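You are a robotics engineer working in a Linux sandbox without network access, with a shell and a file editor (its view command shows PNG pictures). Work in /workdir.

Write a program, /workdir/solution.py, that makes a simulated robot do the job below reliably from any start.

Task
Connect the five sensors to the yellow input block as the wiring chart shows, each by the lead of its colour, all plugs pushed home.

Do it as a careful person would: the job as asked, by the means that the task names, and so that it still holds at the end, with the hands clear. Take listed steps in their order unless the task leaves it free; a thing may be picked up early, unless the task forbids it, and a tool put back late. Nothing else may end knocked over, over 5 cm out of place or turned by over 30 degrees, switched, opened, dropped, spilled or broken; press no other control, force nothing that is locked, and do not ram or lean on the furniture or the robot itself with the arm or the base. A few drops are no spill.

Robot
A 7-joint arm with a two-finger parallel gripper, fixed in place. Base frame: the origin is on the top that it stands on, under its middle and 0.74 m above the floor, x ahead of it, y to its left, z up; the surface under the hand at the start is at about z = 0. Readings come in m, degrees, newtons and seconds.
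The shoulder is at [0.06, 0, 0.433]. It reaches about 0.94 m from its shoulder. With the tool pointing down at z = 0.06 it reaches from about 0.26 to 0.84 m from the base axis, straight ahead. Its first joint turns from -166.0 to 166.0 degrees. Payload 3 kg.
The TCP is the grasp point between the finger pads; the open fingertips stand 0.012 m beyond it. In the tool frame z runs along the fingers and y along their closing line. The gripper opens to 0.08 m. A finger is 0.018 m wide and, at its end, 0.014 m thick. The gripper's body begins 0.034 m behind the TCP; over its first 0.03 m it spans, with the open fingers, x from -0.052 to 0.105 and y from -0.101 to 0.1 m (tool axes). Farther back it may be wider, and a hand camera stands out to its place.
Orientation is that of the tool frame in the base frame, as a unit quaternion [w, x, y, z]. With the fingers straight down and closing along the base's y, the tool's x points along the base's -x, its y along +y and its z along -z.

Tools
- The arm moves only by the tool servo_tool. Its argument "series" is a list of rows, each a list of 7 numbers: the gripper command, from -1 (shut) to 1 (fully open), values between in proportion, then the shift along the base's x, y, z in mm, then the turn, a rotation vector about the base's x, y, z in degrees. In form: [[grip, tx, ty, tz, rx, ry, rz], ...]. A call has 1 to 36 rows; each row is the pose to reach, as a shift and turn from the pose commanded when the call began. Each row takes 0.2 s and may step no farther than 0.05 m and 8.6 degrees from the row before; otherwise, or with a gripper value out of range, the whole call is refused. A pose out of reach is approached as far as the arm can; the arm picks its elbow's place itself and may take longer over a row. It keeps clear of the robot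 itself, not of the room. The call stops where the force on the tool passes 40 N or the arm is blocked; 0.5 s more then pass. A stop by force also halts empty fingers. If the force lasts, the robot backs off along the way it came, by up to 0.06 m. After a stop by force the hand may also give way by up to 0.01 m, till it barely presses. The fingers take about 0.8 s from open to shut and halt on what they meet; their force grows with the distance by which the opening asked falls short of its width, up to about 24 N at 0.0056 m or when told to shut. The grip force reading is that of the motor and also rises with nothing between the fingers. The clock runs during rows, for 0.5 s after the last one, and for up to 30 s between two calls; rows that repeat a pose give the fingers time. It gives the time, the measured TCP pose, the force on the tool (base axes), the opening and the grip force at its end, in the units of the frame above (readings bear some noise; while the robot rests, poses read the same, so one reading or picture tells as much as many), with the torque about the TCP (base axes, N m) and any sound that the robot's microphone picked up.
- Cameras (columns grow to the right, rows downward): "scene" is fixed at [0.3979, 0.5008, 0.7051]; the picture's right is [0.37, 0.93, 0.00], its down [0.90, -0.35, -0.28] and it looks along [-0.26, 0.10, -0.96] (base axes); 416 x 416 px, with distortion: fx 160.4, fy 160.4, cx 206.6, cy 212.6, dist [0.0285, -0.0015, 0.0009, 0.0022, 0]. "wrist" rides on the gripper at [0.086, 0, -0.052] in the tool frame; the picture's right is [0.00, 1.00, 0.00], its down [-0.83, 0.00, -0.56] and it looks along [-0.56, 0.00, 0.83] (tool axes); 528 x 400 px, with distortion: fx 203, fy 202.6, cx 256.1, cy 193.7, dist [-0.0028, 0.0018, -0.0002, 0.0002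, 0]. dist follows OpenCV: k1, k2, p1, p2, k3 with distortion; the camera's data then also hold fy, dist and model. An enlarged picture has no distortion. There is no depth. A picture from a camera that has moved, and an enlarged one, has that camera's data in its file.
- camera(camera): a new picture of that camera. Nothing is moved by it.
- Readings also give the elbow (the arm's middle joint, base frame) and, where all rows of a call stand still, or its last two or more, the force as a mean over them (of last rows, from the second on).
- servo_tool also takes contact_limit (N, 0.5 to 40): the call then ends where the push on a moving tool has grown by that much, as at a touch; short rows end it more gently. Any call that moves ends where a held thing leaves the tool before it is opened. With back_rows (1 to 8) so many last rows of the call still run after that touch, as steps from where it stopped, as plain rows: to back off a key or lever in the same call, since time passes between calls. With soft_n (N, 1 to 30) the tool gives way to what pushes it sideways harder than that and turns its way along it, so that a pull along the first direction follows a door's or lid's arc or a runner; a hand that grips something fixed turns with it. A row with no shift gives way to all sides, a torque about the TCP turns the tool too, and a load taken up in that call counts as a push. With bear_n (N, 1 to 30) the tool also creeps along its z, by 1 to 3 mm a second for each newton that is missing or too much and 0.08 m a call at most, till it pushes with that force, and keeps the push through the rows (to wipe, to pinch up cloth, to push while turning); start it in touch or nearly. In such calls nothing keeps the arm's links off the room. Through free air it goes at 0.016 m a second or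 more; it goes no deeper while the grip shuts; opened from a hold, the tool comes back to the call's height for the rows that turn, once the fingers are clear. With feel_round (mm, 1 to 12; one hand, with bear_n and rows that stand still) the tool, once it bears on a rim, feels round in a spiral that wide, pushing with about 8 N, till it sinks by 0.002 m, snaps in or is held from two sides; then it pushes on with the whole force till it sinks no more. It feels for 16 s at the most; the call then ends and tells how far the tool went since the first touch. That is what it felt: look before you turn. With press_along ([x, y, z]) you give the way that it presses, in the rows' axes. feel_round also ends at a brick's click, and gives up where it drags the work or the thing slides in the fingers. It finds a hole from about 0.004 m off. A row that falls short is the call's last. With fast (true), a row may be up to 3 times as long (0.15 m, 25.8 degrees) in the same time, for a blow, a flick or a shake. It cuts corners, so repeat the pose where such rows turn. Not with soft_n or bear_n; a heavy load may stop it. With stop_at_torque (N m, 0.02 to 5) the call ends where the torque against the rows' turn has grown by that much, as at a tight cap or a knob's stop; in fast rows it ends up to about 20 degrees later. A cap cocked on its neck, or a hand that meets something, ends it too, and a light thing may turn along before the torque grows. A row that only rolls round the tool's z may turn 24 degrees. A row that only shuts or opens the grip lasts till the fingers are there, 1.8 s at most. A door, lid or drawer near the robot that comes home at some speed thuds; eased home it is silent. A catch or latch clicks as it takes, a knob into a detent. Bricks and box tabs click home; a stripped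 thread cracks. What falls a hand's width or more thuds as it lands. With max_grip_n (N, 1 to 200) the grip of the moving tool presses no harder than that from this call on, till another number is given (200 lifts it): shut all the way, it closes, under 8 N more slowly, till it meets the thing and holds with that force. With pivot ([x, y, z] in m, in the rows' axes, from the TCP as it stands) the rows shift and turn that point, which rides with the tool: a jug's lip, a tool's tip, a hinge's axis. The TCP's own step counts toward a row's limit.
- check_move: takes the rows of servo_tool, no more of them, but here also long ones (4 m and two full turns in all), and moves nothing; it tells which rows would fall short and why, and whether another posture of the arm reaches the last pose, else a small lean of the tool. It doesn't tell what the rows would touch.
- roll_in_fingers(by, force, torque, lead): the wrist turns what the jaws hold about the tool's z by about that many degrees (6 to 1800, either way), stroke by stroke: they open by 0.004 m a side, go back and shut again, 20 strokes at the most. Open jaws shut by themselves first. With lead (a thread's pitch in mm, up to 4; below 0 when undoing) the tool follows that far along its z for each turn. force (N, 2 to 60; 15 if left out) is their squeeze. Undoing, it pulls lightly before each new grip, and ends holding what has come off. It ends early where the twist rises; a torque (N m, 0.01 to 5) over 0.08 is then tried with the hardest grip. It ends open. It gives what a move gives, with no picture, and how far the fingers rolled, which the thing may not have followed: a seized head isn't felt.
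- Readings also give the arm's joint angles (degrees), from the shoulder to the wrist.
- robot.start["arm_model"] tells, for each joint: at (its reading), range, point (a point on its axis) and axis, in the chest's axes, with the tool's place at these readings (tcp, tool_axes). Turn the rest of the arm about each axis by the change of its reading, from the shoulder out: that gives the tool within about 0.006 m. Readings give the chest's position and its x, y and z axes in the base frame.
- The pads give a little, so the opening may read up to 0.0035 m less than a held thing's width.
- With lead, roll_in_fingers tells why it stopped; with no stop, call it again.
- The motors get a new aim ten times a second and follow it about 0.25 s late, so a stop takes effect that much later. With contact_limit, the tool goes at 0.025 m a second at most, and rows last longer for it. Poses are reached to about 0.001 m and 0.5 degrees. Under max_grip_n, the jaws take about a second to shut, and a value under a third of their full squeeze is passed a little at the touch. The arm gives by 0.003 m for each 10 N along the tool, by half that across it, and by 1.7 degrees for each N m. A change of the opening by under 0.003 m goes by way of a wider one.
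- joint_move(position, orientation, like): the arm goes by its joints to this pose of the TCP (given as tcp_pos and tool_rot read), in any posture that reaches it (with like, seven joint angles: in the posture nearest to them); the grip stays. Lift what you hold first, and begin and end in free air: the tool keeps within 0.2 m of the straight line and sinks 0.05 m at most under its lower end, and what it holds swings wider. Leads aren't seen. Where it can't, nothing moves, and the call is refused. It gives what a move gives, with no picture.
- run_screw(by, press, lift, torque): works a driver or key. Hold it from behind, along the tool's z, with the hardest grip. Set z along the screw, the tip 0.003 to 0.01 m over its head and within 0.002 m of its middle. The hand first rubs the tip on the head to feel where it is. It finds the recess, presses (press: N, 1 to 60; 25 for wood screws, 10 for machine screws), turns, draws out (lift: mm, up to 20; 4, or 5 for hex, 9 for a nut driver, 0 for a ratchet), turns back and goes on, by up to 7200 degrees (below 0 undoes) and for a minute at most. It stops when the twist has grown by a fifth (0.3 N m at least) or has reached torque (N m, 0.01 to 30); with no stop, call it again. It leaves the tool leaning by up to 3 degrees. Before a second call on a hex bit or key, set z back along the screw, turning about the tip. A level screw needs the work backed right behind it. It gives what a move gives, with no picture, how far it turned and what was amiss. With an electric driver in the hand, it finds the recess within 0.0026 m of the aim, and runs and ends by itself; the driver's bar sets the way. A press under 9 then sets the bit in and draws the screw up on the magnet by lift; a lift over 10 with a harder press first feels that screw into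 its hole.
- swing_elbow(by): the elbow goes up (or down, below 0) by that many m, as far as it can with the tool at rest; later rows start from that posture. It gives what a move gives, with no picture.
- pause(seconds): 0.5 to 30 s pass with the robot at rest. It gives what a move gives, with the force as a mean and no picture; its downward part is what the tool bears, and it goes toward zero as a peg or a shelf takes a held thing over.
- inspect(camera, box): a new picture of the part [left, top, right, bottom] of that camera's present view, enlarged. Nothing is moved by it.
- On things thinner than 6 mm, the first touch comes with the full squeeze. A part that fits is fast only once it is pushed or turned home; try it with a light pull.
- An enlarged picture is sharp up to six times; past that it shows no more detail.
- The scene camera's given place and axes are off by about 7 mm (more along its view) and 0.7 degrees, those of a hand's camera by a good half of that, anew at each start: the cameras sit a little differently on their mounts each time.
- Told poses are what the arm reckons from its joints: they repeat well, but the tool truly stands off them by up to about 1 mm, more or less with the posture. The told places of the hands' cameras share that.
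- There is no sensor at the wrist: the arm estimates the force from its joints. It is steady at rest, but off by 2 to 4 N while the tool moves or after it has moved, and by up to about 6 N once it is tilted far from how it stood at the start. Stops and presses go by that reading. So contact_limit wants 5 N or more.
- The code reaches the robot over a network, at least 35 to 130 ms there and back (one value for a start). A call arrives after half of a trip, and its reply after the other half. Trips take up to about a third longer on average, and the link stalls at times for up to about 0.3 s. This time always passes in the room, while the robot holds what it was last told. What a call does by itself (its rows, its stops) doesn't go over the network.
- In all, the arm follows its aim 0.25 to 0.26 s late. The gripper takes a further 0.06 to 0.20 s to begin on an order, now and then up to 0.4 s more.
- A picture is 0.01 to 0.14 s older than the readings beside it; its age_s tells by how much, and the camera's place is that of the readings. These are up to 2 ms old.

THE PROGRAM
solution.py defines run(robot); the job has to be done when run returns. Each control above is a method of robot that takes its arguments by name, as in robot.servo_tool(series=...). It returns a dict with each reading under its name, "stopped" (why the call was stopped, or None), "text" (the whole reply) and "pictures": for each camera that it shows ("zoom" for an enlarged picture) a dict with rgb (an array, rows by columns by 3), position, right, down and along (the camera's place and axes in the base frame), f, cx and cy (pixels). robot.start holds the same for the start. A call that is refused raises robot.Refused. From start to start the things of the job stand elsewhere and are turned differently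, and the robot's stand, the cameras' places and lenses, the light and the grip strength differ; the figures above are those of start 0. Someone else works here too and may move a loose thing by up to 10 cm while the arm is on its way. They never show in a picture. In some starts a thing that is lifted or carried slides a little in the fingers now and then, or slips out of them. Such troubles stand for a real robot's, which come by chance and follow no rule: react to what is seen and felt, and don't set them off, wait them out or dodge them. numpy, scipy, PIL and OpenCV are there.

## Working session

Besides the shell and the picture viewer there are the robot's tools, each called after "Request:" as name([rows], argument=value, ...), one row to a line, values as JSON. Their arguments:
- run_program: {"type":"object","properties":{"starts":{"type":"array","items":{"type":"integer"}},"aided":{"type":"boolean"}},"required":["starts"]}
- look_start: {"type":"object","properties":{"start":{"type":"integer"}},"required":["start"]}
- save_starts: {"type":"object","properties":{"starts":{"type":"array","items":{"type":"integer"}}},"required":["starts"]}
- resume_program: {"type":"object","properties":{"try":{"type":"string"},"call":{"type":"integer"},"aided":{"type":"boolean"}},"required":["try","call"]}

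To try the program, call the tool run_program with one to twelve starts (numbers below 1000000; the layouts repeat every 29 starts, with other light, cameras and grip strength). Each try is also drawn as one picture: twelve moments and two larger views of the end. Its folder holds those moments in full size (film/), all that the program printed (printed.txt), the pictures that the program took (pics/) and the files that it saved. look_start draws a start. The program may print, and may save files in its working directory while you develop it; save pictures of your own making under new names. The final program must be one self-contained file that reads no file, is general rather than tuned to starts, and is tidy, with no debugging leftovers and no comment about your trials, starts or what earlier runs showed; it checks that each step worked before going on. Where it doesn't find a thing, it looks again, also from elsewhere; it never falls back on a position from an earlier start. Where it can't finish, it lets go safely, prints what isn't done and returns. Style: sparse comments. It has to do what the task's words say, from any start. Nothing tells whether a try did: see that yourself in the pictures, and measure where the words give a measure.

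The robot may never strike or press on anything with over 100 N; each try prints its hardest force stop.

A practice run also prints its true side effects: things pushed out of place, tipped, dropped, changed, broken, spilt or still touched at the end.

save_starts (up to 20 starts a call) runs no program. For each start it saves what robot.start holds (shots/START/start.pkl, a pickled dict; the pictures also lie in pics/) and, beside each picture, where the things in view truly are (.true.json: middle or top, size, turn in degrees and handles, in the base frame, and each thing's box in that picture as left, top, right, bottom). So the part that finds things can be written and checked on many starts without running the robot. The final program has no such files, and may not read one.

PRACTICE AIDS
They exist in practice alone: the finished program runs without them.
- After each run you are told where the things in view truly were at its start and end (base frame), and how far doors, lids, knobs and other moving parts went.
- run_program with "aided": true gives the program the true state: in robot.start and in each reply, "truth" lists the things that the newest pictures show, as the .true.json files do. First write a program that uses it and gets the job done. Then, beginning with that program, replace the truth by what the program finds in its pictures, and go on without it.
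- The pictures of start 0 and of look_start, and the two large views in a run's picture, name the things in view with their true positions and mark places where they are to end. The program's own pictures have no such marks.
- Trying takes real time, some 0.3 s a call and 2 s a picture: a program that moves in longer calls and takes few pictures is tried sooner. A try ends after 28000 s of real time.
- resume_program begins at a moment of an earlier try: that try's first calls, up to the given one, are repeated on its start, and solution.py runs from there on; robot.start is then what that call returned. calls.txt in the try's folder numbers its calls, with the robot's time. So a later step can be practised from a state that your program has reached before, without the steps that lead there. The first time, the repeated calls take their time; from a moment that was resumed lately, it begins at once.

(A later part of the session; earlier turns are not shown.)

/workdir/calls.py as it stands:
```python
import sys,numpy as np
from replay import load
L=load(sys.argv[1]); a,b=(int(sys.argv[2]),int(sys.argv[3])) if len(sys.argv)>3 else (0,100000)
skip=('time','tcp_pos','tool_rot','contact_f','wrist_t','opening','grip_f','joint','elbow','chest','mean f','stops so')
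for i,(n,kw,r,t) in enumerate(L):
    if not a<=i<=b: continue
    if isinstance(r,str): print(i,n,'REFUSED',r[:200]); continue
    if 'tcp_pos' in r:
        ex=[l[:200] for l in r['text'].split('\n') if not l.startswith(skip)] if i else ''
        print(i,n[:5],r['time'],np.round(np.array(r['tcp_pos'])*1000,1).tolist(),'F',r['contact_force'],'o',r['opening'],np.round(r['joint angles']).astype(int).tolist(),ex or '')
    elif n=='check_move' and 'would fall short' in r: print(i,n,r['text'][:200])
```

```bash
cd /workdir && cat src/f_job.py
```

```text
HANGING_Z = 0.47  # of the TCP, for a lead held by one plug to hang clear of the bench
HANGING_BACK = 0.035
TRAILING_Z = 0.026
PLUG_WIDTHS, CABLE_WIDTHS = (0.0092, 0.0122), (0.0008, 0.0048)  # as the gripper reads them
VIEWPOINTS = ((0.0, 0.18), (0.07, 0.22), (-0.05, 0.15))


@dataclass
class Lead:
    colour: str
    sockets: tuple  # the sensor's and the input's
    seated: list
    loose: list = field(default_factory=list)
    path: np.ndarray = None

    @property
    def open(self):
        return [socket for socket in self.sockets if socket not in self.seated]


@dataclass
class Hold:
    middle: np.ndarray  # of the held plug's body, in the tool's frame
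    level: float  # the tool's tilt at which the plug lies level

    @property
    def tilt(self):
        return float(np.clip(self.level, -5, 20))


@dataclass
class Shift:
    """A move of a lead by its cable."""
    merit: float
    grasp: Grasp
    to: np.ndarray
    lift: float = 0.0  # high enough to carry the plug; zero to trail it over the bench
    ahead: np.ndarray = None  # toward that plug


class Scene:
    """The leads as one look from above shows them, and what can be done with them."""

    def __init__(self, plan, wiring, us):
        self.plan, self.us = plan, us
        self.leads = [Lead(colour, sockets, [k for k in sockets if plan.seated(us[k], colour) > 0.25])
                      for colour, sockets in wiring.items()]
        self.unfinished = [lead for lead in self.leads if lead.open]
        self.plugged = [us[k] for lead in self.leads for k in lead.seated]
        for lead in self.unfinished:
            self.find(lead)
        self.loops = plan.overhead([lead.colour for lead in self.leads if not lead.open])
        self.enclosed = np.flip(np.logical_or.accumulate(np.flip(self.loops, 0), 0), 0)
        plan.avoid(self.loops)

    def find(self, lead):
        plan = self.plan
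        hidden = plan.points[..., 1] < 0
        for k in lead.seated:
            hidden |= plan.shadow(self.us[k] + np.array([-0.012, 0.012]), (0, 0.036), (0.038, 0.052))
        lead.loose = plan.plugs(lead.colour, len(lead.open), hidden)
        ends = [plug.tail for plug in lead.loose] + [plan.apparent((self.us[k], 0.038, SOCKET_Z)) for k in lead.seated]
        for number, plug in enumerate(lead.loose):
            plug.path = plan.trace(lead.colour, plug.tail, plug.angle + 180, ends[1 - number] if len(ends) > 1 else None)
        if lead.loose:
            lead.path = lead.loose[0].path
        else:
            lead.path = plan.trace(lead.colour, ends[0], 180)[::-1] if ends else plan.trace_anywhere(lead.colour)

    def fenced(self, ats):
        """Which places have a plugged-in cable between them and the bench's edge."""
        return self.plan.at(self.enclosed, ats) > 0.5

    def hook(self, plug):
        """Where another loose lead lies over this plug's cable, so near that lifting it would stand that lead up."""
        others = self.plan.showing([lead.colour for lead in self.unfinished if lead.colour != plug.colour])
        points = ndimage.zoom(plug.path[:52], (5, 1), order=1)
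        return next(iter(points[self.plan.at(others, points) > 0.5]), None)

    def rooms_without(self, colour, path, plugs):
        """Distances to solid things and to anything, once this cable and these plugs are gone."""
        plan = self.plan
        gone = plan.stroke(path, 0.011)
        for plug in plugs:
            gone |= plan.stroke([plug.at + plug.ahead * 0.02, plug.tail], 0.021)
        gone &= ~plan.others(colour)
        return plan.distances(plan.solid & ~gone), plan.distances(plan.taken & ~gone)

    def comfort(self, ats, angles):
        """Zero where a lying plug can well be taken; below zero near the rig, the edge and the arm's limits."""
        radius, outward = self.plan.polar(ats)
        twist = np.abs(wrap(angles - outward - 45))
        nearest = 0.065 + 0.09 * np.abs(np.sin(np.radians(angles))) + 0.05 * (np.abs(wrap(angles)) > 120)
        outside = (np.maximum(nearest - ats[:, 1], 0) + 2 * np.maximum(ats[:, 1] - self.plan.edge + 0.08, 0)
                   + np.maximum(0.285 - radius, 0) + np.maximum(radius - 0.70, 0))
        return -250 * outside - np.maximum(twist - 125, 0) / 6 - 8 * self.fenced(ats)

    def prospect(self, rooms, ats, angles):
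        """How good it is for a plug to come to lie in each of these poses."""
        zone = placed(patch((-0.022, 0.026), (-0.026, 0.026), 0.004), ats, angles)
        merit = self.comfort(ats, angles)
        for room, weight in zip(rooms, (0.65, 0.35)):
            free = self.plan.at(room, zone)
            merit += weight * (np.minimum(free.min(-1), 0.016) * 500 + np.minimum(free, 0.01).mean(-1) * 600)
        return merit

    def sag(self, lead):
        """How far out a lead's loop will reach once it is plugged in."""
        return np.sqrt(max(CABLE_LENGTH ** 2 - np.ptp(self.us[list(lead.sockets)]) ** 2, 0)) / 2

    def landing(self, lead, side):
        """For a lead that curls to this side: (merit, the socket to begin with, where to set the other plug down)."""
        solid, taken = self.rooms_without(lead.colour, lead.path, lead.loose)
        offsets = patch((0.17, 0.28), (0.15, 0.225), 0.005)
        reach = np.hypot(offsets[:, 0], offsets[:, 1] - BODY_LENGTH - BOOT_LENGTH)
        options = []
        for socket, way in itertools.product(lead.sockets, (side,) if side else (1, -1)):
            ats = offsets * (way, 1) + (self.us[socket], 0)
            merit = np.minimum(self.plan.at(solid, ats), 0.07) * 100 + np.minimum(self.plan.at(taken, ats), 0.04) * 50
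            merit += self.comfort(ats, np.full(len(ats), -90.0 * way)) - np.abs(reach - 0.275) * 35 - np.abs(ats[:, 1] - 0.19) * 12
            if (socket == lead.sockets[0]) != (way > 0):
                merit -= (self.sag(lead) / 0.1) ** 3  # the loop ends up twisted
            options.append((merit.max(), socket, ats[merit.argmax()] + (way * (BODY_LENGTH / 2 + PIN_LENGTH), 0)))
        return max(options, key=lambda option: option[0])

    def shifts(self, lead, path, plugs):
        """Ways to bring the plug at the start of a path into the open by its cable."""
        plan = self.plan
        near, whole = self.rooms_without(lead.colour, path[:27], plugs[:1]), self.rooms_without(lead.colour, path, plugs)
        over = plan.at(plan.others(lead.colour), path) > 0.5
        ends = [(plug.at, plug.angle) for plug in plugs]
        for end in (path[:4], path[:-5:-1])[len(ends):2 - len(lead.seated)]:
            angle = angle_of(end[0] - end[-1])
            ends.append((end[0] + pointing(angle) * 0.024, angle))
        pinned = self.fenced(np.array([at for at, _ in ends])).any() or (bool(plugs) and is_covered(plan, plugs[0]))
        joined = len(ends) == 2 and np.linalg.norm(ends[0][0] - ends[1][0]) < 0.032
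        found = []
        for grasp in cable_grasps(plan, lead.colour, path, self.plugged):
            length = grasp.index * STEP
            if length > 0.2 or grasp.index % 2:
                continue
            ahead = pointing(angle_of(path[grasp.index - 2] - path[grasp.index + 2]))
            alone = (np.linalg.norm(path[grasp.index + 12:] - grasp.at, axis=1) > 0.012).all()
            for carried in (False, True)[:1 + (length < 0.155 and alone and not pinned and not over[:grasp.index].any())]:
                distances, sides = np.array(list(itertools.product(
                    np.arange(0.03, 0.2, 0.015), np.arange(-180, 180, 20) if carried else np.arange(-60, 61, 15)))).T
                tos = grasp.at + distances[:, None] * pointing(angle_of(grasp.at - ends[0][0]) + sides)
                if carried:
                    ats = tos + ahead * (length + 0.02)
                    merit = self.prospect(near, ats, np.full(len(ats), angle_of(ahead))) - distances * 15 - length * 25
                    if len(ends) == 2:
                        merit -= 6 * (np.sin(np.radians(sides)) * handedness(path) > 0.1) + 60 * np.maximum(distances - 0.09, 0)
                else:
                    both = len(ends) == 2 and length > 0.09
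                    merits, risk = [], 0
                    for at, angle in ends if both else ends[:1]:
                        ats = trailed(at, grasp.at, tos)
                        angles = angle + wrap(angle_of(ats - tos) - angle_of(at - grasp.at))
                        merits.append(self.prospect(whole if both else near, ats, angles))
                        risk += 500 * np.maximum(ats[:, 1] - plan.edge + 0.06, 0)
                    merit = 0.75 * np.max(merits, 0) + 0.25 * np.min(merits, 0) - risk
                    merit -= distances * (15 + 30 * np.abs(np.sin(np.radians(sides)))) + 9 * (joined and not pinned)
                    merit -= abs(length - CABLE_LENGTH / 2) * 30 if both else length * 30 + 2 + 2 * (len(ends) == 2)
                for anchor in [(self.us[socket], 0.05) for socket in lead.seated]:
                    slack = max(CABLE_LENGTH - length - 0.05, np.linalg.norm(grasp.at - anchor))
                    merit -= 100 * (np.linalg.norm(tos - anchor, axis=1) > slack)
                radius, radii = plan.polar(grasp.at)[0], plan.polar(tos)[0]
                merit += grasp.merit - 40 * (tos[:, 1] < 0.1) - 150 * max(NEAR_BASE + 0.02 - radius, 0)
                merit -= 40 * (radii < NEAR_BASE + 0.02 + 0.04 * carried)
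                found.append(Shift(merit.max(), grasp, tos[merit.argmax()], (length + 0.04) * carried, ahead))
        return found

    def all_shifts(self, lead):
        ways = [(plug.path, [plug] + [p for p in lead.loose if p is not plug]) for plug in lead.loose] or [(lead.path, [])]
        if len(ways) < len(lead.open):
            ways.append((lead.path[::-1], []))
        return [shift for path, plugs in ways if len(path) > 5 for shift in self.shifts(lead, path, plugs) if shift.merit > -30]

    def choices(self, setbacks, balks):
        """What can be done, best first: (merit, lead, plug, its grasps, socket, spot), with no plug for a shift."""
        plan, found = self.plan, []
        for lead in self.unfinished:
            if lead.path is None:
                continue
            covers = ndimage.label(plan.at(plan.others(lead.colour), lead.path) > 0.5)[1]
            cramped = plan.polar(lead.path)[0].max() < NEAR_BASE + 0.01  # hard to draw out once a loop hangs over it
            rank = 25 * len(lead.seated) - 2 * setbacks[lead.colour] - 110 * self.sag(lead) - 1.5 * covers + 10 * cramped
            found.append((rank + 2, lead, None, None, None, None))
            for plug in lead.loose:
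                grasps = plug_grasps(plan, plug, self.plugged)
                if not grasps or (not lead.seated and self.fenced(np.vstack([plug.at, plug.path[:40]])).any()):
                    continue
                merit, socket, spot = (9, lead.open[0], None) if lead.seated else self.landing(lead, handedness(plug.path))
                merit += rank + 0.3 * grasps[0].merit + 15 * max(0.15 - plug.at[1], 0) - 3 * (self.hook(plug) is not None)
                found.append((max(merit, rank + 2.1) if balks[lead.colour] < 2 else rank + merit / 100, lead, plug, grasps, socket, spot))
        return sorted(found, key=lambda choice: -choice[0])


class Job:
    def __init__(self, arm):
        self.arm, self.eye = arm, Eye(arm)
        self.rig = survey(arm, self.eye)
        self.frame = self.rig.frame
        self.wiring = learn_wiring(arm, self.eye, self.rig)
        self.us = self.frame.local(self.rig.sockets)[:, 0]
        self.scene, self.left = None, set(range(10))
        self.setbacks = dict.fromkeys(COLOURS, 0.0)
        self.balks = dict.fromkeys(COLOURS, 0)  # failures in a row since the lead was last moved
        self.random = np.random.default_rng(0)

    def place(self, u, d, z, angle=0.0, tilt=0.0, roll=0.0):
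        return self.frame.point(u, d, z), (self.frame.yaw + angle, tilt, roll)

    def rise(self, z):
        """The place straight above the tool, at least this high."""
        return np.array([*self.arm.aim[:2], max(z, self.arm.aim[2])]), None

    def withdraw(self):
        """Rise clear of everything, into a posture from which the arm can go anywhere."""
        u, d, z = self.frame.local(self.arm.aim)
        if z < 0.2:
            self.arm.follow([self.rise(0.09), (off_base(self.frame.point(u, max(d, 0.14), 0.15)), None)])
        self.arm.unwind()

    def look(self, viewpoint):
        frame = self.frame
        self.withdraw()
        self.arm.travel(self.eye.tool_place(frame.point(*viewpoint, 0.385), (frame.yaw, -20, 0)), opening=0.03, hold=1)
        views = [self.eye.look(frame.box(us, ds, (0,)))
                 for us in ((-0.40, 0.02), (-0.02, 0.40)) for ds in ((-0.09, 0.19), (0.15, 0.42))]
        self.scene = Scene(Plan(views, frame, self.eye.gain, (-0.44, 0.46), (-0.12, 0.44)), self.wiring, self.us)
        note('look', [(l.colour[0], l.seated, [(*np.round(p.at * 1000).astype(int).tolist(), round(p.angle)) for p in l.loose]) for l in self.scene.unfinished])

    def approach(self, grasp):
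        u, d, z = grasp.tcp()
        position, angles = self.place(u, d, 0.075, grasp.angle, min(grasp.tilt, 0), grasp.roll)
        return [(off_base(position + UP * 0.04), angles), (position, angles),
                *(self.place(u, d, z + height, grasp.angle, grasp.tilt, grasp.roll) for height in (0.012, 0))]

    def reachable(self, options, way_of, grasp_of=lambda option: option):
        """The first of these options whose way the arm can go."""
        failed = []
        for option in options:
            grasp = grasp_of(option)
            if len(failed) == 10:
                break
            if any(np.linalg.norm(grasp.at - f.at) < 0.02 and abs(wrap(grasp.angle - f.angle)) < 9
                   and (grasp.tilt, grasp.roll) == (f.tilt, f.roll) for f in failed):
                continue
            if self.arm.reaches(way_of(option)):
                return option
            failed.append(grasp)
        return None

    def hover(self, grasp, to_lift=False):
        """Go over a grasp and see the spot from close by."""
        arm, way = self.arm, self.approach(grasp)[:2]
        if not arm.follow(way, opening=grasp.opening, hold=1):
            return None
        if to_lift and arm.flipped:  # near the base the wrist may turn over, and then the hand cannot rise far
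            self.withdraw()
            note('flipped', arm.flipped)
            if arm.flipped or not (arm.repose(*way[1]) and arm.move(*way[1], hold=1)):
                return None
        u, d = grasp.at
        view = self.eye.look(self.frame.point(*placed(patch((-0.05, 0.035), (-0.055, 0.055), 0.1), grasp.at, grasp.angle).T, 0))
        close = Plan([view], self.frame, self.eye.gain, (u - 0.07, u + 0.07), (d - 0.07, d + 0.07), 0.0005)
        close.avoid(self.scene.plan.at(self.scene.loops, close.points) > 0.9)
        return close

    def holds(self, widths):
        return widths[0] < self.arm.opening < widths[1]

    def close_on(self, grasp, widths):
< truncated lines 275-293 >
...""
        arm = self.arm
        arm.set_opening(opening)
        arm.follow([self.rise(arm.aim[2] + 0.022)], step=0.011)
        arm.set_opening(0.045)

    def way_of(self, shift):
        grasp = shift.grasp
        ats = [grasp.at + shift.ahead * shift.lift * 0.4, shift.to + shift.ahead * shift.lift * 0.4, shift.to]
        return [self.place(*at, TRAILING_Z + lift, grasp.angle, grasp.tilt) for at, lift in zip(ats, (shift.lift, shift.lift, 0))]

    def move_lead(self, lead, shift):
        """Take a cable and carry that point of it elsewhere."""
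        grasp = shift.grasp
        note('drag', lead.colour, 'index', grasp.index, np.round(grasp.at * 1000), round(grasp.angle), 'to', np.round(shift.to * 1000), 'lift', round(shift.lift, 3), 'merit', round(shift.merit, 1))
        close = self.hover(grasp)
        if close is None:
            return
        between = placed(patch((-0.009, 0.009), (-grasp.opening / 2, grasp.opening / 2)), grasp.at, grasp.angle)
        own = close.at(close.mask(lead.colour), between)
        if own.sum() < 30 or close.at(close.others(lead.colour), between).sum() > 3:
            note('cable not there', own.sum())
            return
        left = pointing(grasp.angle + 90)
        grasp.at = grasp.at + left * ((own @ between / own.sum() - grasp.at) @ left)
        if self.close_on(grasp, CABLE_WIDTHS):
            if not self.arm.follow([self.rise(TRAILING_Z)] + self.way_of(shift), step=0.015):
                note('drag short', self.arm.reply['stopped'])
                self.arm.move(self.arm.aim * (1, 1, 0) + UP * 0.035, step=0.015, contact_limit=7, pressing=True)
            self.let_go(0.03)

    def draw_out(self, lead):
        """Move a lead whose plugs cannot be taken; tells whether the arm set out."""
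        doubt = 0.6 * self.setbacks[lead.colour]
        shifts = sorted(self.scene.all_shifts(lead), key=lambda shift: self.random.normal(-shift.merit, doubt))
        shift = self.reachable(shifts, lambda shift: self.approach(shift.grasp) + self.way_of(shift), lambda shift: shift.grasp)
        if shift is not None:
            self.move_lead(lead, shift)
        return shift is not None

    def pick(self, plug, grasp):
        """Take a plug; gives how it is held and the grasp, or None."""
        arm = self.arm
        note('pick', plug.colour, np.round(plug.at * 1000), round(plug.angle), 'turn', round(grasp.angle - plug.angle), 'gap', grasp.gap, 'tilt', grasp.tilt, 'roll', grasp.roll)
        close = self.hover(grasp, to_lift=True)
        if close is None:
            return None
        seen = [p for p in close.plugs(plug.colour, 2)
                if np.linalg.norm(p.at - plug.at) < 0.009 and abs(wrap(p.angle - plug.angle)) < 15]
        if not seen:
            note('plug not there')
            return None
        left = pointing(plug.angle + 90)
        note('close', np.round((seen[0].at - plug.at) @ np.array([plug.ahead, left]).T * 1000, 1), round(seen[0].angle - plug.angle, 1), round(seen[0].score, 2))
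        plug = Plug(plug.colour, plug.at + left * ((seen[0].at - plug.at) @ left), seen[0].angle)
        grasp = self.reachable(plug_grasps(close, plug, self.scene.plugged), lambda grasp: self.approach(grasp)[1:])
        if grasp is None:
            note('no room from close')
            return None
        note('regrasp turn', round(grasp.angle - plug.angle), 'gap', grasp.gap, 'tilt', grasp.tilt, 'roll', grasp.roll)
        if not self.close_on(grasp, PLUG_WIDTHS):
            return None
        middle = self.frame.point(*(grasp.at - pointing(grasp.angle) * grasp.shift), BODY_RADIUS)
        return Hold(arm.rotation.inv().apply(middle - arm.tcp) * (1, 0, 1), grasp.tilt), grasp

    def seen_hold(self, hold):
        """The hold corrected by a look at the plug between the fingers."""
        arm = self.arm
        middle = arm.tcp + arm.rotation.apply(hold.middle)
        view = self.eye.look(middle + self.frame.box((-0.012, 0.012), (-0.012, 0.012), (-0.03, 0.02)) - self.frame.origin)
        rise, pitch, score = pose_in_hand(view, middle, heading(arm.angles[0]))
        note('inhand', round(rise * 1000, 1), round(pitch, 1), round(score, 2))
        if score < 1.8 or (abs(rise) < 0.0015 and abs(pitch) < 5):
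            return hold
        return Hold(hold.middle + arm.rotation.inv().apply(UP * rise), arm.angles[1] - pitch)

    def before(self, socket, hold, gap, roll, up=0.0):
        """The place at which the held plug's body is this far from home, with its pin on the socket's axis."""
        angles = (self.frame.yaw, hold.tilt, roll)
        droop = np.sin(np.radians(hold.level - hold.tilt)) * (BODY_LENGTH / 2 + PIN_LENGTH) * np.clip(gap / PIN_LENGTH, 0, 1)
        middle = self.rig.sockets[socket] + self.frame.axes[1] * (BODY_LENGTH / 2 + gap) + UP * (up + droop)
        return middle - attitude(*angles).apply(hold.middle), angles

    def lay_out(self, plug, grasp, socket, spot):
        """Lift a lead off the bench by this plug, set its other plug down and lay the cable toward the socket."""
        arm = self.arm

        def over(at, z, angle=0.0):
            return self.place(*(at + pointing(angle) * HANGING_BACK), z, angle, grasp.tilt)

        nearest = 0.22 if self.scene.fenced(plug.path[-8:]).any() else 0.14
        end = np.array([plug.path[-1, 0], np.clip(plug.path[-1, 1], nearest, self.scene.plan.edge - 0.07)])
        below, top, hook = end, HANGING_Z, self.scene.hook(plug)
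        if hook is not None:  # pull along the bench and inward, so that the hooked lead cannot topple over its edge
            ends = np.array([(hook[0] + aside, 0.09) for aside in (0.3, 0.26, 0.22, -0.3, -0.26, -0.22, 0.18, -0.18, 0.1)])
            end = ends[np.argmax(np.abs(self.scene.plan.polar(ends)[0] - 0.5) < 0.17)]
            below, top = np.array([0.7 * end[0] + 0.3 * hook[0], 0.15]), HANGING_Z + 0.05
            note('hooked', np.round(hook * 1000))
        corner = np.array([0.85 * self.us[socket] + 0.15 * spot[0], spot[1]])
        note('hang', np.round(end * 1000), 'spot', np.round(spot * 1000), 'socket', socket, 'side', handedness(plug.path))
        u, d, _ = self.frame.local(arm.aim)
        if not arm.follow([self.rise(0.05), (off_base(self.frame.point(u, max(d, 0.1), 0.14)), None)], step=0.025):
            return False
        arm.unwind()
        return (arm.travel(over(below, HANGING_Z - 0.11, grasp.angle / 2), step=0.025)
                and arm.travel(over(end, top, grasp.angle / 2), step=0.012)
                and arm.travel(over(spot, HANGING_Z), step=0.016, hold=4)
                and self.holds(PLUG_WIDTHS)
                and arm.travel(over(spot, HANGING_Z - 0.075), step=0.015)
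                and arm.travel(over(corner, 0.17), step=0.02))

    def bring(self, socket, hold, gap):
        """Go down in front of a socket, rolling the hand where the arm needs it; gives that roll, or None."""
        arm = self.arm
        for _ in range(2):
            for roll in (0, 12, -12, 22, -22):
                way = [self.before(socket, hold, gap + back, roll, up) for back, up in ((0.022, 0.06), (0, 0.03), (0, 0))]
                if arm.reaches(way + [self.before(socket, hold, -0.008, roll)]):
                    note('carry to', socket, 'roll', roll)
                    return roll if arm.follow(way, step=0.025, hold=1) else None
            note('no roll reaches')
            if not (arm.travel(self.before(socket, hold, 0.09, 0, 0.1), step=0.025) and arm.repose(arm.aim, arm.angles)):
                break
        return None

    def press(self, force, rows, **options):
        inward = [float(c) for c in heading(self.frame.yaw)]
        self.arm.move(self.arm.aim, hold=rows, bear_n=force, press_along=inward, pressing=True, **options)

    def push_home(self, socket, hold, roll):
        """Push the held plug in; tells whether it is in the socket, and whether it snapped home."""
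        arm = self.arm
        ready, entry, home = (self.before(socket, hold, gap, roll) for gap in (0.018, PIN_LENGTH, 0))
        miss = np.clip(ready[0] - arm.tcp, -0.003, 0.003)

        def to_go():
            return (arm.tcp - home[0]) @ self.frame.axes[1] if self.holds(PLUG_WIDTHS) else np.inf

        def snapped():
            return any('snap' in sound for sound in arm.sounds)

        def state(name):
            note(name, arm.sounds, np.round((arm.tcp - home[0]) @ self.frame.axes.T * 1000, 1), arm.force, arm.opening)

        arm.sounds.clear()
        arm.follow([(position + miss, angles) for position, angles in (entry, home)], step=0.005, contact_limit=14, pressing=True)
        state('pushed')
        if 0.006 < to_go() < np.inf:
            self.press(22, 3, feel_round=5)
            state('felt')
        if to_go() < 0.007 or snapped():
            self.press(24, 5)
            state('bore')
            self.press(3, 3)
        if snapped() or to_go() < 0.002:
            return True, snapped()
        arm.move(*ready, step=0.006)
        return False, False

    def press_again(self, socket):
        """Take hold of a plug that stands in its socket and push it on."""
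        note('press again', socket, self.arm.sounds.clear())
        hold = Hold(np.array([-0.003, 0, 0.008]), 0)
        self.arm.set_opening(0.02)
        if self.bring(socket, hold, 0.003) is not None:
            self.arm.set_opening(0)
            if self.holds(PLUG_WIDTHS):
                self.press(24, 5)
                note('bore again', self.arm.sounds)
                self.press(3, 3)
        self.let_go(0.02)

    def connect(self, lead, plug, grasp, socket, spot):
        """Carry a plug to its socket and push it home."""
        arm = self.arm
        taken = self.pick(plug, grasp)
        if taken is None:
            return False
        hold, grasp = taken
        if lead.seated:
            start = grasp.tcp()[:2]
            midway = start + (np.array([self.us[socket], 0.05]) - start) * 0.25
            carried = (arm.move(*self.rise(0.045), step=0.015)
                       and arm.travel(self.place(*midway, 0.11, grasp.angle * 0.8, grasp.tilt), step=0.025))
        else:
            carried = self.lay_out(plug, grasp, socket, spot)
        roll = self.bring(socket, hold, 0.018) if carried and self.holds(PLUG_WIDTHS) else None
        for attempt in range(3):
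            if roll is None or not self.holds(PLUG_WIDTHS):
                break
            if attempt:
                hold = self.seen_hold(hold)
                arm.move(*self.before(socket, hold, 0.018, roll, 0.004 * (attempt - 1)), hold=1)
            inside, snapped = self.push_home(socket, hold, roll)
            if inside:
                self.let_go(0.02)
                if not snapped:
                    self.press_again(socket)
                return True
        note('failed', arm.reply['stopped'], arm.opening)
        if arm.opening > 0.002:
            self.put_back(grasp)
        return False

    def put_back(self, grasp):
        position, angles = self.approach(grasp)[2]
        self.arm.follow([self.rise(0.10), (position + UP * 0.075, angles), (position, angles)], step=0.025)
        self.let_go(0.03)

    def step(self):
        """Do the best thing that can be done; tells whether there was any."""
        choices = self.scene.choices(self.setbacks, self.balks)
        note('choices', [(round(c[0], 1), c[1].colour[0], c[2] is not None) for c in choices[:6]])
        for _, lead, plug, grasps, socket, spot in choices:
            if plug is None:
                if self.draw_out(lead):
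                    self.setbacks[lead.colour] += 0.5
                    self.balks[lead.colour] = 0
                    return True
                continue
            grasp = self.reachable(grasps, self.approach)
            if grasp is not None:
                failed = not self.connect(lead, plug, grasp, socket, spot)
                self.setbacks[lead.colour] += failed
                self.balks[lead.colour] = self.balks[lead.colour] + 1 if failed else 0
                return True
        return False

    def standing_out(self):
        """The sockets whose plugs are not quite home, as seen from close above each row."""
        frame, offsets = self.frame, []
        for row in (self.rig.sockets[:5], self.rig.sockets[5:]):
            middle = frame.local(row[2])[0]
            self.arm.travel(self.eye.tool_place(frame.point(middle, 0.12, 0.2), (frame.yaw, 0, 0)), hold=1)
            view = self.eye.look(frame.box((middle - 0.105, middle + 0.105), (0.01, 0.045), (SOCKET_Z,)))
            found = np.array([stand_off(view, frame, socket) for socket in row])
            note('gaps', np.round(found[:, 0] * 1000, 1), 'skew', np.round(found[:, 1] * 1000, 1))
            offsets += list(found - np.clip(np.median(found, axis=0), -0.001, 0.001))
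        return [socket for socket, (gap, skew) in enumerate(offsets) if gap > 0.0012 or abs(skew) > 0.002]

    def work(self):
        """Look and act in turn till all plugs are home or nothing more can be done."""
        idle = checks = 0
        for _ in range(70):
            self.look(VIEWPOINTS[idle])
            self.left = {socket for lead in self.scene.unfinished for socket in lead.open}
            if self.left:
                if sum(self.setbacks.values()) > 18:
                    return
                idle = 0 if self.step() else idle + 1
                if idle == len(VIEWPOINTS):
                    return
                continue
            self.left = set(self.standing_out())
            if not self.left or checks == 2:
                return
            checks += 1
            for socket in self.left:
                self.press_again(socket)

    def retire(self):
        """Set down whatever is held, and take the hand away."""
        arm = self.arm
        if arm.grip == -1 and arm.opening > CABLE_WIDTHS[0]:
            u, d, z = self.frame.local(arm.aim)
            if d < 0.025 and z < 0.07:
                self.let_go(0.02)
            else:
                self.put_back(Grasp(np.array([np.clip(u, -0.1, 0.2), 0.2]), 0, 0.03, 0))
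        self.withdraw()
        arm.travel(self.place(0, 0.16, 0.3), opening=0.08)

    def report(self):
        for colour, sockets in self.wiring.items():
            for socket in sorted(self.left.intersection(sockets)):
                where = f'sensor {socket + 1} from the left' if socket < 5 else f'input {socket - 4} from the left'
                print(f'Not done: the {colour} lead is not home in {where}.')
        if not self.left:
            print('All five leads are connected and all ten plugs are home.')


def run(robot):
    try:
        job = Job(Arm(robot))
    except (Stuck, robot.Refused) as trouble:
        print(f'Not done: no lead is connected, as {trouble}.')
        return
    try:
        job.work()
    except robot.Refused as trouble:
        print(f'A move was refused: {trouble}')
    job.retire()
    job.report()
    print('setbacks', list(job.setbacks.values()))
```

```bash
cd /workdir && sed -n 272,296p src/f_job.py; cat src/a_base.py
```

```text
        return widths[0] < self.arm.opening < widths[1]

    def close_on(self, grasp, widths):
        """Lower the fingers and shut them; tells whether they hold something of such a width."""
        arm = self.arm
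        _, above, near, (down, angles) = self.approach(grasp)
        if arm.follow([above, near], opening=grasp.opening, step=0.02):
            resting, miss = arm.force[2], np.clip(arm.aim - arm.tcp, -0.002, 0.002) * (1, 1, 0)
            arm.follow([(down + miss + UP * height, angles) for height in (0.007, 0.004, 0.002, 0.001, 0)],
                       contact_limit=7, pressing=True)
            note('down', round((arm.tcp[2] - down[2]) * 1000, 1), 'F', round(arm.force[2] - resting, 1))
            if arm.tcp[2] - down[2] < 0.0013 and arm.force[2] - resting < 6:
                arm.set_opening(0)
                note('closed', arm.opening)
                if self.holds(widths):
                    return True
        note('not grasped', arm.opening, round((arm.tcp[2] - down[2]) * 1000, 1))
        self.let_go(grasp.opening)
        return False

    def let_go(self, opening):
        """Open, rise a little, and open wide so that nothing stays between the fingers."""
        arm = self.arm
        arm.set_opening(opening)
        arm.follow([self.rise(arm.aim[2] + 0.022)], step=0.011)
"""Wire five sensors to an input block as the chart behind them shows."""
import itertools
from dataclasses import dataclass, field

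import cv2
import numpy as np
from scipy import ndimage
from scipy.optimize import least_squares, linear_sum_assignment, minimize
from scipy.spatial.transform import Rotation

UP = np.array([0.0, 0.0, 1.0])
SHOULDER = np.array([0.06, 0.0])

# Sizes of the parts, in m.
BLOCK = (0.182, 0.050, 0.075)
SOCKET_Z = 0.045
SENSOR_PITCH, INPUT_PITCH = 0.045, 0.035
BODY_LENGTH, BODY_RADIUS = 0.028, 0.006
PIN_LENGTH, BOOT_LENGTH = 0.010, 0.010
CABLE_LENGTH, CABLE_RADIUS = 0.375, 0.002
RIG_SPAN = (-0.255, 0.215)
STEP = 0.005

COLOURS = ('red', 'orange', 'yellow', 'blue', 'white')
HUES = {'red': (-18, 13.5), 'orange': (13.5, 42), 'yellow': (42, 72), 'blue': (203, 245)}


class Stuck(Exception):
    """The job cannot go on."""


def heading(yaw):
    return np.array([np.cos(np.radians(yaw)), np.sin(np.radians(yaw)), 0.0])


def bearing(vector):
    return float(np.degrees(np.arctan2(vector[1], vector[0])))


def wrap(angle):
    return (angle + 180.0) % 360.0 - 180.0


def attitude(yaw, tilt=0.0, roll=0.0):
    """Fingers down, the camera facing along yaw; tilt leans the hand back, roll to its right."""
    return Rotation.from_euler('ZXY', [yaw, roll, -tilt], degrees=True) * Rotation.from_quat([0, 1, 0, 0])


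def off_base(position, radius=0.35):
    """The nearest position at this height that the elbow can well fold to."""
    least = np.sqrt(max(radius ** 2 - (1.2 * (position[2] - 0.23)) ** 2, 0))
    offset = position[:2] - SHOULDER
    return np.array([*(SHOULDER + offset * max(1.0, least / np.linalg.norm(offset))), position[2]])


def told_rotation(reply):
    w, x, y, z = reply['tool_rot']
    return Rotation.from_quat([x, y, z, w])


class Arm:
    """Moves the tool to places given as a position and (yaw, tilt, roll)."""

    def __init__(self, robot):
        self.robot = robot
        self.grip = 1.0
        self.angles = np.zeros(3)
        self.sounds = []
        self._read(robot.start)
        self._adopt()

    def _read(self, reply):
        self.reply = reply
        self.tcp = np.array(reply['tcp_pos'], float)
        self.rotation = told_rotation(reply)
        self.opening = reply['opening']
        self.force = np.array(reply['contact_force'], float)
        if reply.get('heard'):
            self.sounds.append(str(reply['heard']))

    def _adopt(self):
        """Take the measured pose as the commanded one."""
        yaw, roll, tilt = (self.rotation * Rotation.from_quat([0, 1, 0, 0]).inv()).as_euler('ZXY', degrees=True)
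        self.aim = self.tcp.copy()
        self.angles = np.array([self.branch(yaw, self.tcp), -tilt, roll])

    @staticmethod
    def branch(yaw, position):
        """The equal yaw that lies in the wrist's range at this position."""
        middle = bearing(position[:2] - SHOULDER) + 45.0
        return middle + wrap(yaw - middle)

    def _poses(self, places, step, turn=7.3):
        here, angles, poses = self.aim, self.angles, []
        for position, wanted in places:
            position = np.array(position, float)
            target = angles if wanted is None else np.array([self.branch(wanted[0], position), *wanted[1:]], float)
            count = int(max(1, np.ceil(np.linalg.norm(position - here) / step),
                            np.ceil(np.linalg.norm(target - angles) / turn)))
            poses += [(here + (position - here) * k / count, angles + (target - angles) * k / count)
                      for k in range(1, count + 1)]
            here, angles = position, target
        return poses

    def _rows(self, poses):
        back = attitude(*self.angles).inv()
        return [[self.grip, *map(float, (p - self.aim) * 1000),
                 *map(float, (attitude(*a) * back).as_rotvec(degrees=True))] for p, a in poses]

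    def follow(self, places, step=0.045, opening=None, hold=0, pressing=False, **options):
        """Go through the places; tells whether the last was reached without a stop."""
        if opening is not None:
            self.grip = float(np.clip(opening / 0.04 - 1, -1, 1))
        poses = self._poses(places, step)
        poses += poses[-1:] * hold
        while poses:
            count = 1
            while count < min(36, len(poses)) and np.linalg.norm(poses[count][1] - self.angles) < 160:
                count += 1
            part, poses = poses[:count], poses[count:]
            self._read(self.robot.servo_tool(series=self._rows(part), **options))
            self.aim, self.angles = part[-1]
            off = np.linalg.norm(self.tcp - self.aim)
            askew = np.degrees((self.rotation * attitude(*self.angles).inv()).magnitude())
            short = 'out of reach' in self.reply['text'] or (not pressing and (off > 0.006 or askew > 4))
            if self.reply['stopped'] or short or 'bear_n' in options:
                self._adopt()
                return not (self.reply['stopped'] or short)
        return True

    def move(self, position, angles=None, **options):
        return self.follow([(position, angles)], **options)

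    def set_opening(self, opening):
        self.move(self.aim, opening=opening, pressing=True)

    def reaches(self, places):
        poses = self._poses(places, step=0.5, turn=60.0)
        return 'fall short' not in self.robot.check_move(series=self._rows(poses))['text']

    def repose(self, position, angles):
        """Go to a place by the joints, with the elbow up and the wrist unwound."""
        azimuth = bearing(np.array(position[:2]) - SHOULDER)
        like = [azimuth, 10, 0, 140, 0, 30, azimuth - self.branch(angles[0], np.array(position))]
        x, y, z, w = attitude(*angles).as_quat()
        try:
            self._read(self.robot.joint_move(position=[float(c) for c in position],
                                             orientation=[float(c) for c in (w, x, y, z)],
                                             like=[float(c) for c in like]))
        except self.robot.Refused:
            return False
        self._adopt()
        return not self.reply['stopped']

    @property
    def flipped(self):
        return abs(self.reply['joint angles'][4]) > 90

    def raise_elbow(self):
        """Keep the elbow from wandering sideways, toward the wall."""
        if abs(self.reply['joint angles'][2]) > 22:
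            self._read(self.robot.swing_elbow(by=0.15))
            self._adopt()

    def unwind(self):
        """Leave a posture with the elbow swung round or the wrist flipped; the tool must be in free air."""
        self.raise_elbow()
        joints = self.reply['joint angles']
        if abs(joints[2]) > 40 or abs(joints[4]) > 75 or joints[5] < -15:
            note('unwind', np.round(joints))
            if not self.repose(self.aim, self.angles):
                note('unwind farther', self.repose(off_base(self.aim + UP * 0.04, 0.43), self.angles))
            self.raise_elbow()

    def travel(self, place, **options):
        """Go to a place in free air, by the joints where a straight move falls short."""
        place = off_base(place[0]), place[1]
        if self.move(*place, **options):
            self.raise_elbow()
            return True
        note('travel short', self.reply['stopped'], np.round(self.reply['joint angles']))
        return not self.reply['stopped'] and self.repose(*place)


def camera_axes(picture):
    return np.array([picture[name] for name in ('right', 'down', 'along')], float)


class View:
    """A picture without distortion, and the camera's pose corrected by the mount's error."""

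    def __init__(self, picture, position, mount_error):
        self.rgb = np.ascontiguousarray(picture['rgb'])
        self.told = position, camera_axes(picture)
        self.f, self.centre = picture['f'], np.array([picture['cx'], picture['cy']])
        self.correct(mount_error)

    def correct(self, error):
        position, axes = self.told
        self.position = position + error[:3] @ axes
        self.axes = Rotation.from_rotvec(error[3:]).as_matrix() @ axes

    def project(self, points):
        local = (np.asarray(points) - self.position) @ self.axes.T
        return self.centre + self.f * local[..., :2] / np.maximum(local[..., 2:], 1e-3)

    def rays(self, pixels):
        flat = (np.asarray(pixels, float) - self.centre) / self.f
        return np.concatenate([flat, np.ones_like(flat[..., :1])], -1) @ self.axes

    def on_plane(self, pixels, normal, point):
        rays = self.rays(pixels)
        return self.position + rays * (((point - self.position) @ normal) / (rays @ normal))[..., None]

    def sample(self, points):
        """Colours at a grid of points, and which of them are in the picture."""
        pixels = self.project(points).astype(np.float32)
        height, width = self.rgb.shape[:2]
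        seen = (pixels >= 0).all(-1) & (pixels[..., 0] <= width - 1) & (pixels[..., 1] <= height - 1)
        pixels = np.clip(pixels, -2, 4000)
        colours = cv2.remap(self.rgb, pixels[..., 0], pixels[..., 1], cv2.INTER_LINEAR, borderMode=cv2.BORDER_REPLICATE)
        return colours.astype(np.float32) / 255, seen


class Eye:
    """The wrist camera."""

    def __init__(self, arm):
        self.arm = arm
        picture = arm.robot.start['pictures']['wrist']
        self.size = np.array(picture['rgb'].shape[1::-1])
        self.f, self.centre = picture['f'], np.array([picture['cx'], picture['cy']])
        self.mount = arm.rotation.inv().apply(np.array(picture['position']) - arm.tcp)
        self.axes = arm.rotation.inv().apply(camera_axes(picture))
        self.error = np.zeros(6)
        self.gain = np.ones(3, np.float32)

    def tool_place(self, camera, angles):
        """Where the TCP must be for the camera to be at this point."""
        return np.array(camera) - attitude(*angles).apply(self.mount), angles

    def look(self, points=None):
        """A picture enlarged to hold these points, or the whole view."""
        low, high = np.zeros(2), self.size.astype(float)
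        if points is not None:
            local = (self.arm.rotation.inv().apply(np.reshape(points, (-1, 3)) - self.arm.tcp) - self.mount) @ self.axes.T
            pixels = np.clip(self.centre + self.f * local[:, :2] / np.maximum(local[:, 2:], 1e-3), low, high)
            half = self.size * max((np.ptp(pixels, axis=0) / self.size).max(), 1 / 6) / 2
            middle = np.clip((pixels.min(0) + pixels.max(0)) / 2, half, self.size - half)
            low, high = middle - half, middle + half
        box = [int(round(c)) for c in (*low, *high)]
        picture = self.arm.robot.inspect(camera='wrist', box=box)['pictures']['zoom']
        return View(picture, self.arm.tcp + self.axes @ self.mount @ camera_axes(picture), self.error)


def to_hsv(rgb):
    hsv = cv2.cvtColor(np.clip(rgb, 0, None).astype(np.float32), cv2.COLOR_RGB2HSV)
    return np.where(hsv[..., 0] > 320, hsv[..., 0] - 360, hsv[..., 0]), hsv[..., 1], hsv[..., 2]


def has_hue(rgb, colour, saturation=0.42):
    hue, sat, value = to_hsv(rgb)
    return (hue >= HUES[colour][0]) & (hue < HUES[colour][1]) & (sat > saturation) & (value > 0.2)


def is_green(rgb):
    hue, sat, value = to_hsv(rgb)
    return (hue > 105) & (hue < 190) & (sat > 0.12) & (value > 0.12)
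```

```bash
cd /workdir && cat src/e_grasp.py src/dev.py; python3 calls.py 038_start106 160 200 | cut -c1-260
```

```text
FINGER_WIDTH, FINGER_THICKNESS, FINGER_TIP = 0.018, 0.014, 0.012
OVER_CABLES = 2 * CABLE_RADIUS + 0.0003
NEAR_BASE = 0.245  # from the shoulder's axis; nearer, the hand has to lean away from the robot
HAND = np.vstack([np.insert(patch((-0.052, 0.052), (-0.101, 0.101), 0.013), 2, -0.034, axis=1),
                  np.insert(patch((0.06, 0.107), (-0.025, 0.025), 0.013), 2, -0.034, axis=1)])


@dataclass
class Grasp:
    at: np.ndarray  # (u, d) between the pads
    angle: float
    opening: float
    merit: float
    tilt: float = 0.0
    roll: float = 0.0
    shift: float = 0.0  # on a plug: how far ahead of the body's middle
    index: int = 0  # on a cable: which point of its path
    gap: float = 0.001  # of the fingertips over the bench

    def tcp(self):
        """(u, d, z) of the TCP with the fingertips just above the bench."""
        tilt, roll = np.radians([self.tilt, self.roll])
        z = (self.gap + FINGER_TIP * np.cos(tilt) + FINGER_WIDTH / 2 * abs(np.sin(tilt))
             + (self.opening / 2 + FINGER_THICKNESS) * abs(np.sin(roll)))
        lean = pointing(self.angle) * np.tan(tilt) + pointing(self.angle + 90) * np.tan(roll)
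        return np.array([*(self.at - lean * (z - BODY_RADIUS)), z])


def hand_is_clear(grasp, plugged):
    """Whether the hand's body stays off the rig, the plugs in it (at these u) and what stands behind."""
    tcp = grasp.tcp()
    ahead, left, up = attitude(0, grasp.tilt, grasp.roll).apply(HAND).T
    u, d = placed(np.column_stack([ahead, left]), tcp[:2], grasp.angle).T
    z = tcp[2] + up
    hits = (d < -0.17) | ((d < -0.07) & (np.abs(u) < 0.25))
    hits |= (u > RIG_SPAN[0] - 0.002) & (u < RIG_SPAN[1] + 0.002) & (d < 0.005) & (z < BLOCK[2] + 0.006)
    for socket in plugged:
        hits |= (np.abs(u - socket) < 0.016) & (d < 0.044) & (z < SOCKET_Z + BODY_RADIUS + 0.004)
    return not hits.any()


def footprints(at, angle, opening):
    finger = patch((-FINGER_WIDTH / 2, FINGER_WIDTH / 2), (opening / 2, opening / 2 + FINGER_THICKNESS), 0.0015)
    return placed(both_sides(finger), at, angle)


def finger_room(plan, at, angle, opening, high=False):
    """The least distance from either finger's footprint to what is in its way."""
    return plan.at(plan.high_room if high else plan.room, footprints(at, angle, opening)).min(-1)


def is_covered(plan, plug):
    """Whether a cable lies across the plug, where it would be caught between the fingers."""
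    top = placed(np.vstack([patch((-0.012, 0.012), (-0.003, 0.003)), patch((-0.022, -0.013), (-0.001, 0.001))]), plug.at, plug.angle)
    beside = placed(both_sides(patch((-0.022, 0.016), (0.0095, 0.0105))), plug.at, plug.angle)
    own = plan.at(plan.smooth(plan.mask(plug.colour)), beside).reshape(2, -1) > 0.5
    return (plan.at(plan.others(plug.colour), top) > 0.5).sum() > 5 or own.sum(1).min() > 2


def plug_grasps(plan, plug, plugged):
    """Ways to take a plug by its body, best first; where cables are near, the fingertips stay above them."""
    if is_covered(plan, plug):
        return []
    bed = placed(patch((-0.034, 0.024), (-0.011, 0.011)), plug.at, plug.angle)
    bare = (plan.at(plan.others(plug.colour), bed) > 0.5).sum() < 8
    radius, outward = plan.polar(plug.at)
    grasps = []
    for shift, turn, high in itertools.product((-0.003, 0.001, -0.007), (0, 10, -10, 20, -20), (False, True) if bare else (True,)):
        angle, middle = plug.angle + turn, plug.at + plug.ahead * shift
        options = []
        for opening in (0.028, 0.024, 0.021, 0.018):
            ats = middle + np.array([0, 0.001, -0.001, 0.002, -0.002])[:, None] * pointing(angle + 90)
            rooms = np.minimum(finger_room(plan, ats, np.full(5, angle), opening, high), 0.004) - np.arange(5) * 5e-5
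            options.append((rooms.max() - opening / 200, opening, ats[rooms.argmax()], rooms.max()))
        _, opening, at, room = max(options, key=lambda option: option[:2])
        if room < 0.0009:
            continue
        merit = room * 1000 - abs(shift + 0.003) * 200 - abs(turn) / 10 - 2.5 * high
        leans = [(0, 0, OVER_CABLES)] if high else [(0, 0, 0.002), (15, 0, 0.001)]
        if radius < NEAR_BASE and not high:
            leans = [(0, 10 * np.sign(wrap(angle - outward)), 0.0007), (-15, 0, 0.001)]
            merit += 2
        for tilt, roll, gap in leans:
            grasp = Grasp(at, angle, opening, merit - abs(tilt) / 15, tilt, roll, shift, gap=gap)
            if hand_is_clear(grasp, plugged):
                grasps.append(grasp)
                if radius >= NEAR_BASE:
                    break
    return sorted(grasps, key=lambda grasp: -grasp.merit)


def cable_grasps(plan, colour, path, plugged):
    """Ways to take a cable alone, at any point of its path and from either side."""
    others, own = plan.others(colour), plan.mask(colour)
    grasps = []
    for index in range(2, len(path) - 2):
        at, angle = path[index - 1:index + 2].mean(0), angle_of(path[index - 2] - path[index + 2])
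        room, opening = max((min(finger_room(plan, at, angle, w), 0.003) - w / 100, w) for w in (0.016, 0.013, 0.0105))
        gap, overhang = 0.001, at[1] - plan.edge
        if overhang > 0.008:
            if overhang > 0.06 or footprints(at, angle, opening)[:, 1].min() < plan.edge + 0.006:
                continue
            gap = -0.004 - 0.3 * overhang  # past the edge a cable sags
        between = placed(patch((-0.012, 0.012), (-opening / 2, opening / 2)), at, angle)
        area = plan.at(own, between).sum()
        if room < 0.0008 or plan.at(others, between).sum() > 3 or not 55 < area < 160:
            continue
        radius, outward = plan.polar(at)
        for side in (angle, angle + 180):
            grasp = Grasp(at, wrap(side), opening, room * 1000 - abs(wrap(side)) / 180 + 200 * min(gap, 0), index=index, gap=gap)
            if radius < NEAR_BASE:
                askew = wrap(outward - side)
                if abs(askew) > 75:
                    continue
                grasp.angle += np.clip(askew, -25, 25)
                grasp.tilt, grasp.opening, grasp.gap = -28, 0.022, 0.0005
                if finger_room(plan, at, grasp.angle, grasp.opening) < 0.0008:
                    continue
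            if hand_is_clear(grasp, plugged):
                grasps.append(grasp)
    return grasps


def trailed(start, held, to):
    """Where a thing on a link to the point held ends up when that is drawn to each of these places."""
    length, at = np.linalg.norm(start - held), np.tile(start, (len(to), 1))
    for share in np.linspace(0.1, 1, 10):
        point = held + (to - held) * share
        at = point + (at - point) * length / (np.linalg.norm(at - point, axis=1, keepdims=True) + 1e-9)
    return at


def handedness(path):
    """1 where a cable curls toward the right of its plug, -1 toward the left, 0 where it is nearly straight."""
    turn = wrap(np.diff(angle_of(np.diff(path, axis=0)))).sum() if len(path) > 2 else 0.0
    return int(np.sign(turn)) if abs(turn) > 45 else 0


def pose_in_hand(view, middle, ahead):
    """How much higher than thought a held plug is, how far its pin points up, and how well that fits."""
    left = np.cross(UP, ahead)
    heights = np.arange(-0.03, 0.03, 0.0001)
    line = view.sample(middle + heights[:, None, None] * UP + np.linspace(-0.001, 0.001, 5)[:, None] * left)[0].mean(1)
    line = ndimage.gaussian_filter1d(line, 1.5, axis=0)
    body = np.median(line[np.abs(heights - 0.008) < 0.003], axis=0)
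    tint = np.linalg.norm(line / (line.sum(1, keepdims=True) + 0.02) - body / (body.sum() + 0.02), axis=1)
    level = np.log(line.max(1) / body.max() + 0.02)
    own = np.exp(-(tint / 0.05) ** 2 - (level / 0.7) ** 2)
    dark = np.clip(-level / 1.0, 0, 1)
    rises, pitches = np.meshgrid(np.arange(-0.007, 0.007, 0.0002), np.radians(np.arange(-18, 18.1, 0.5)))
    back, above = (middle - view.position) @ ahead, (view.position - middle) @ UP
    score = 0
    # The body's front edge, the boot's two ends: their places on the plug, and what changes there.
    for along, up, signal in ((0.0132, 0.006, -own), (-0.014, 0.004, -dark), (-0.024, 0.0025, dark)):
        x = along * np.cos(pitches) - up * np.sin(pitches)
        z = along * np.sin(pitches) + up * np.cos(pitches) + rises
        shown = above + (z - above) * back / (back + x)
        edge = ndimage.correlate1d(signal, np.sign(np.arange(-10, 11)) / 10)
        score = score + np.interp(shown, heights, edge)
    best = np.unravel_index(score.argmax(), score.shape)
    return rises[best], np.degrees(pitches[best]), score[best]


def stand_off(view, frame, socket):
    """How far the dark boot of the plug in this socket is from where it belongs: outward, and to the side."""
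    toward = (view.position - socket) @ frame.axes.T * (1, 0, 1)
    toward /= np.linalg.norm(toward)
    shifts, band = np.arange(-0.008, 0.010, 0.0001)[:, None, None], np.linspace(-0.001, 0.001, 5)[:, None]
    outward, across = np.array([0, 1, 0]), np.cross(toward, (0, 1, 0))

    def light(points):
        points = BODY_LENGTH * outward + 0.004 * toward + points
        return np.log(view.sample(socket + points @ frame.axes)[0].mean(1).max(-1) + 0.05)

    gap = shifts[ndimage.gaussian_filter1d(light(shifts * outward + band * across), 4, order=1).argmin()].item()
    skew = shifts[ndimage.uniform_filter1d(light(shifts * across + (band + gap + 0.003) * outward), 70).argmin()].item()
    return gap, skew




# ---- development only ----
import pickle as _pickle, time as _time, traceback as _tb
class _Rec:
    def __init__(s, robot):
        s._r = robot; s.start = robot.start; s.Refused = robot.Refused; s.log = [('start', {}, s._strip(robot.start), 0)]
    def _strip(s, r):
        r = dict(r); r['pictures'] = {k: {a: b for a, b in p.items() if a != 'rgb'} for k, p in r.get('pictures', {}).items()}
        return r
    def __getattr__(s, name):
        def call(**kw):
            try:
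                r = getattr(s._r, name)(**kw)
            except s.Refused as e:
                s.log.append((name, kw, str(e), _time.time())); raise
            s.log.append((name, kw, s._strip(r), _time.time()))
            return r
        return call
_run = run
_notes = []
def note(*a):
    _notes.append('%d %s' % (len(_rec.log) - 1, ' '.join(str(x) for x in a)))
def run(robot):
    global _rec
    _rec = _Rec(robot)
    try:
        _run(_rec)
    except Exception:
        print(_tb.format_exc()[-900:])
    _pickle.dump(_rec.log, open('log.pkl', 'wb'))
    open('notes.txt', 'w').write('\n'.join(_notes) + '\n')
165 servo 240.1 [752.4, -49.2, 76.7] F [0.0, 1.4, 1.8] o 0.0235 [9, 58, -15, 87, 21, 38, -9] 
168 servo 241.8 [751.6, -50.9, 28.4] F [1.5, 1.0, 1.2] o 0.0235 [8, 64, -14, 82, 21, 35, -9] 
169 servo 243.4 [752.1, -50.7, 15.7] F [1.3, -0.4, 0.3] o 0.0235 [8, 66, -14, 81, 21, 35, -9] 
170 servo 244.2 [752.2, -50.8, 15.9] F [1.0, -0.3, 0.2] o 0.0235 [8, 66, -14, 81, 21, 35, -9] 
171 servo 245.3 [751.6, -50.5, 37.8] F [1.7, -1.4, -0.2] o 0.0235 [8, 63, -14, 84, 21, 36, -9] 
172 servo 246.5 [751.7, -50.6, 37.7] F [1.6, -1.3, 0.1] o 0.0445 [8, 63, -14, 83, 21, 36, -9] 
173 servo 248.1 [751.8, -50.3, 151.9] F [1.7, -0.7, 0.4] o 0.0445 [11, 48, -18, 91, 20, 43, -8] 
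174 servo 251.7 [464.6, 82.8, 309.0] F [2.0, 0.6, 0.2] o 0.0295 [26, -9, -9, 148, -26, 50, -54] 
180 servo 257.5 [752.0, -49.0, 76.6] F [1.9, -0.8, 0.4] o 0.0235 [10, 58, -16, 87, 22, 38, -9] 
183 servo 259.2 [752.4, -51.0, 27.6] F [0.3, 0.8, 1.6] o 0.0235 [8, 64, -14, 82, 22, 36, -9] 
184 servo 260.8 [752.0, -50.8, 16.1] F [0.5, -0.9, 2.0] o 0.0235 [8, 66, -14, 81, 22, 35, -9] 
185 servo 261.6 [752.1, -50.7, 16.3] F [0.7, -0.9, 1.7] o 0.0235 [8, 66, -14, 81, 22, 35, -9] 
186 servo 262.8 [751.4, -51.3, 38.2] F [0.9, 1.7, 1.3] o 0.0235 [8, 63, -14, 84, 22, 36, -9] 
187 servo 264.0 [751.5, -51.3, 38.2] F [0.3, 1.1, 1.2] o 0.0445 [8, 63, -14, 84, 22, 36, -9] 
188 servo 265.4 [751.4, -50.6, 151.1] F [1.6, -1.2, 3.0] o 0.0445 [12, 49, -18, 91, 20, 43, -9] 
189 servo 269.0 [464.4, 82.5, 308.8] F [1.5, 0.4, 0.4] o 0.0295 [27, -9, -10, 148, -26, 50, -54] 
195 servo 275.3 [701.0, -42.1, 77.2] F [1.3, 0.9, 1.0] o 0.0155 [12, 51, -15, 101, 23, 31, -9] 
197 servo 276.8 [701.0, -43.2, 27.0] F [1.8, -0.4, 0.0] o 0.0155 [10, 58, -13, 97, 24, 28, -9] 
198 servo 278.4 [700.8, -44.3, 14.9] F [2.3, 0.0, 2.2] o 0.0155 [10, 60, -14, 95, 25, 28, -10] 
199 servo 279.2 [700.9, -44.3, 15.1] F [1.8, -0.8, 1.4] o 0.0155 [10, 60, -14, 95, 25, 28, -10] 
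200 servo 280.4 [700.4, -43.8, 36.7] F [1.4, -2.6, 0.8] o 0.0155 [11, 56, -14, 98, 25, 29, -10] 
```

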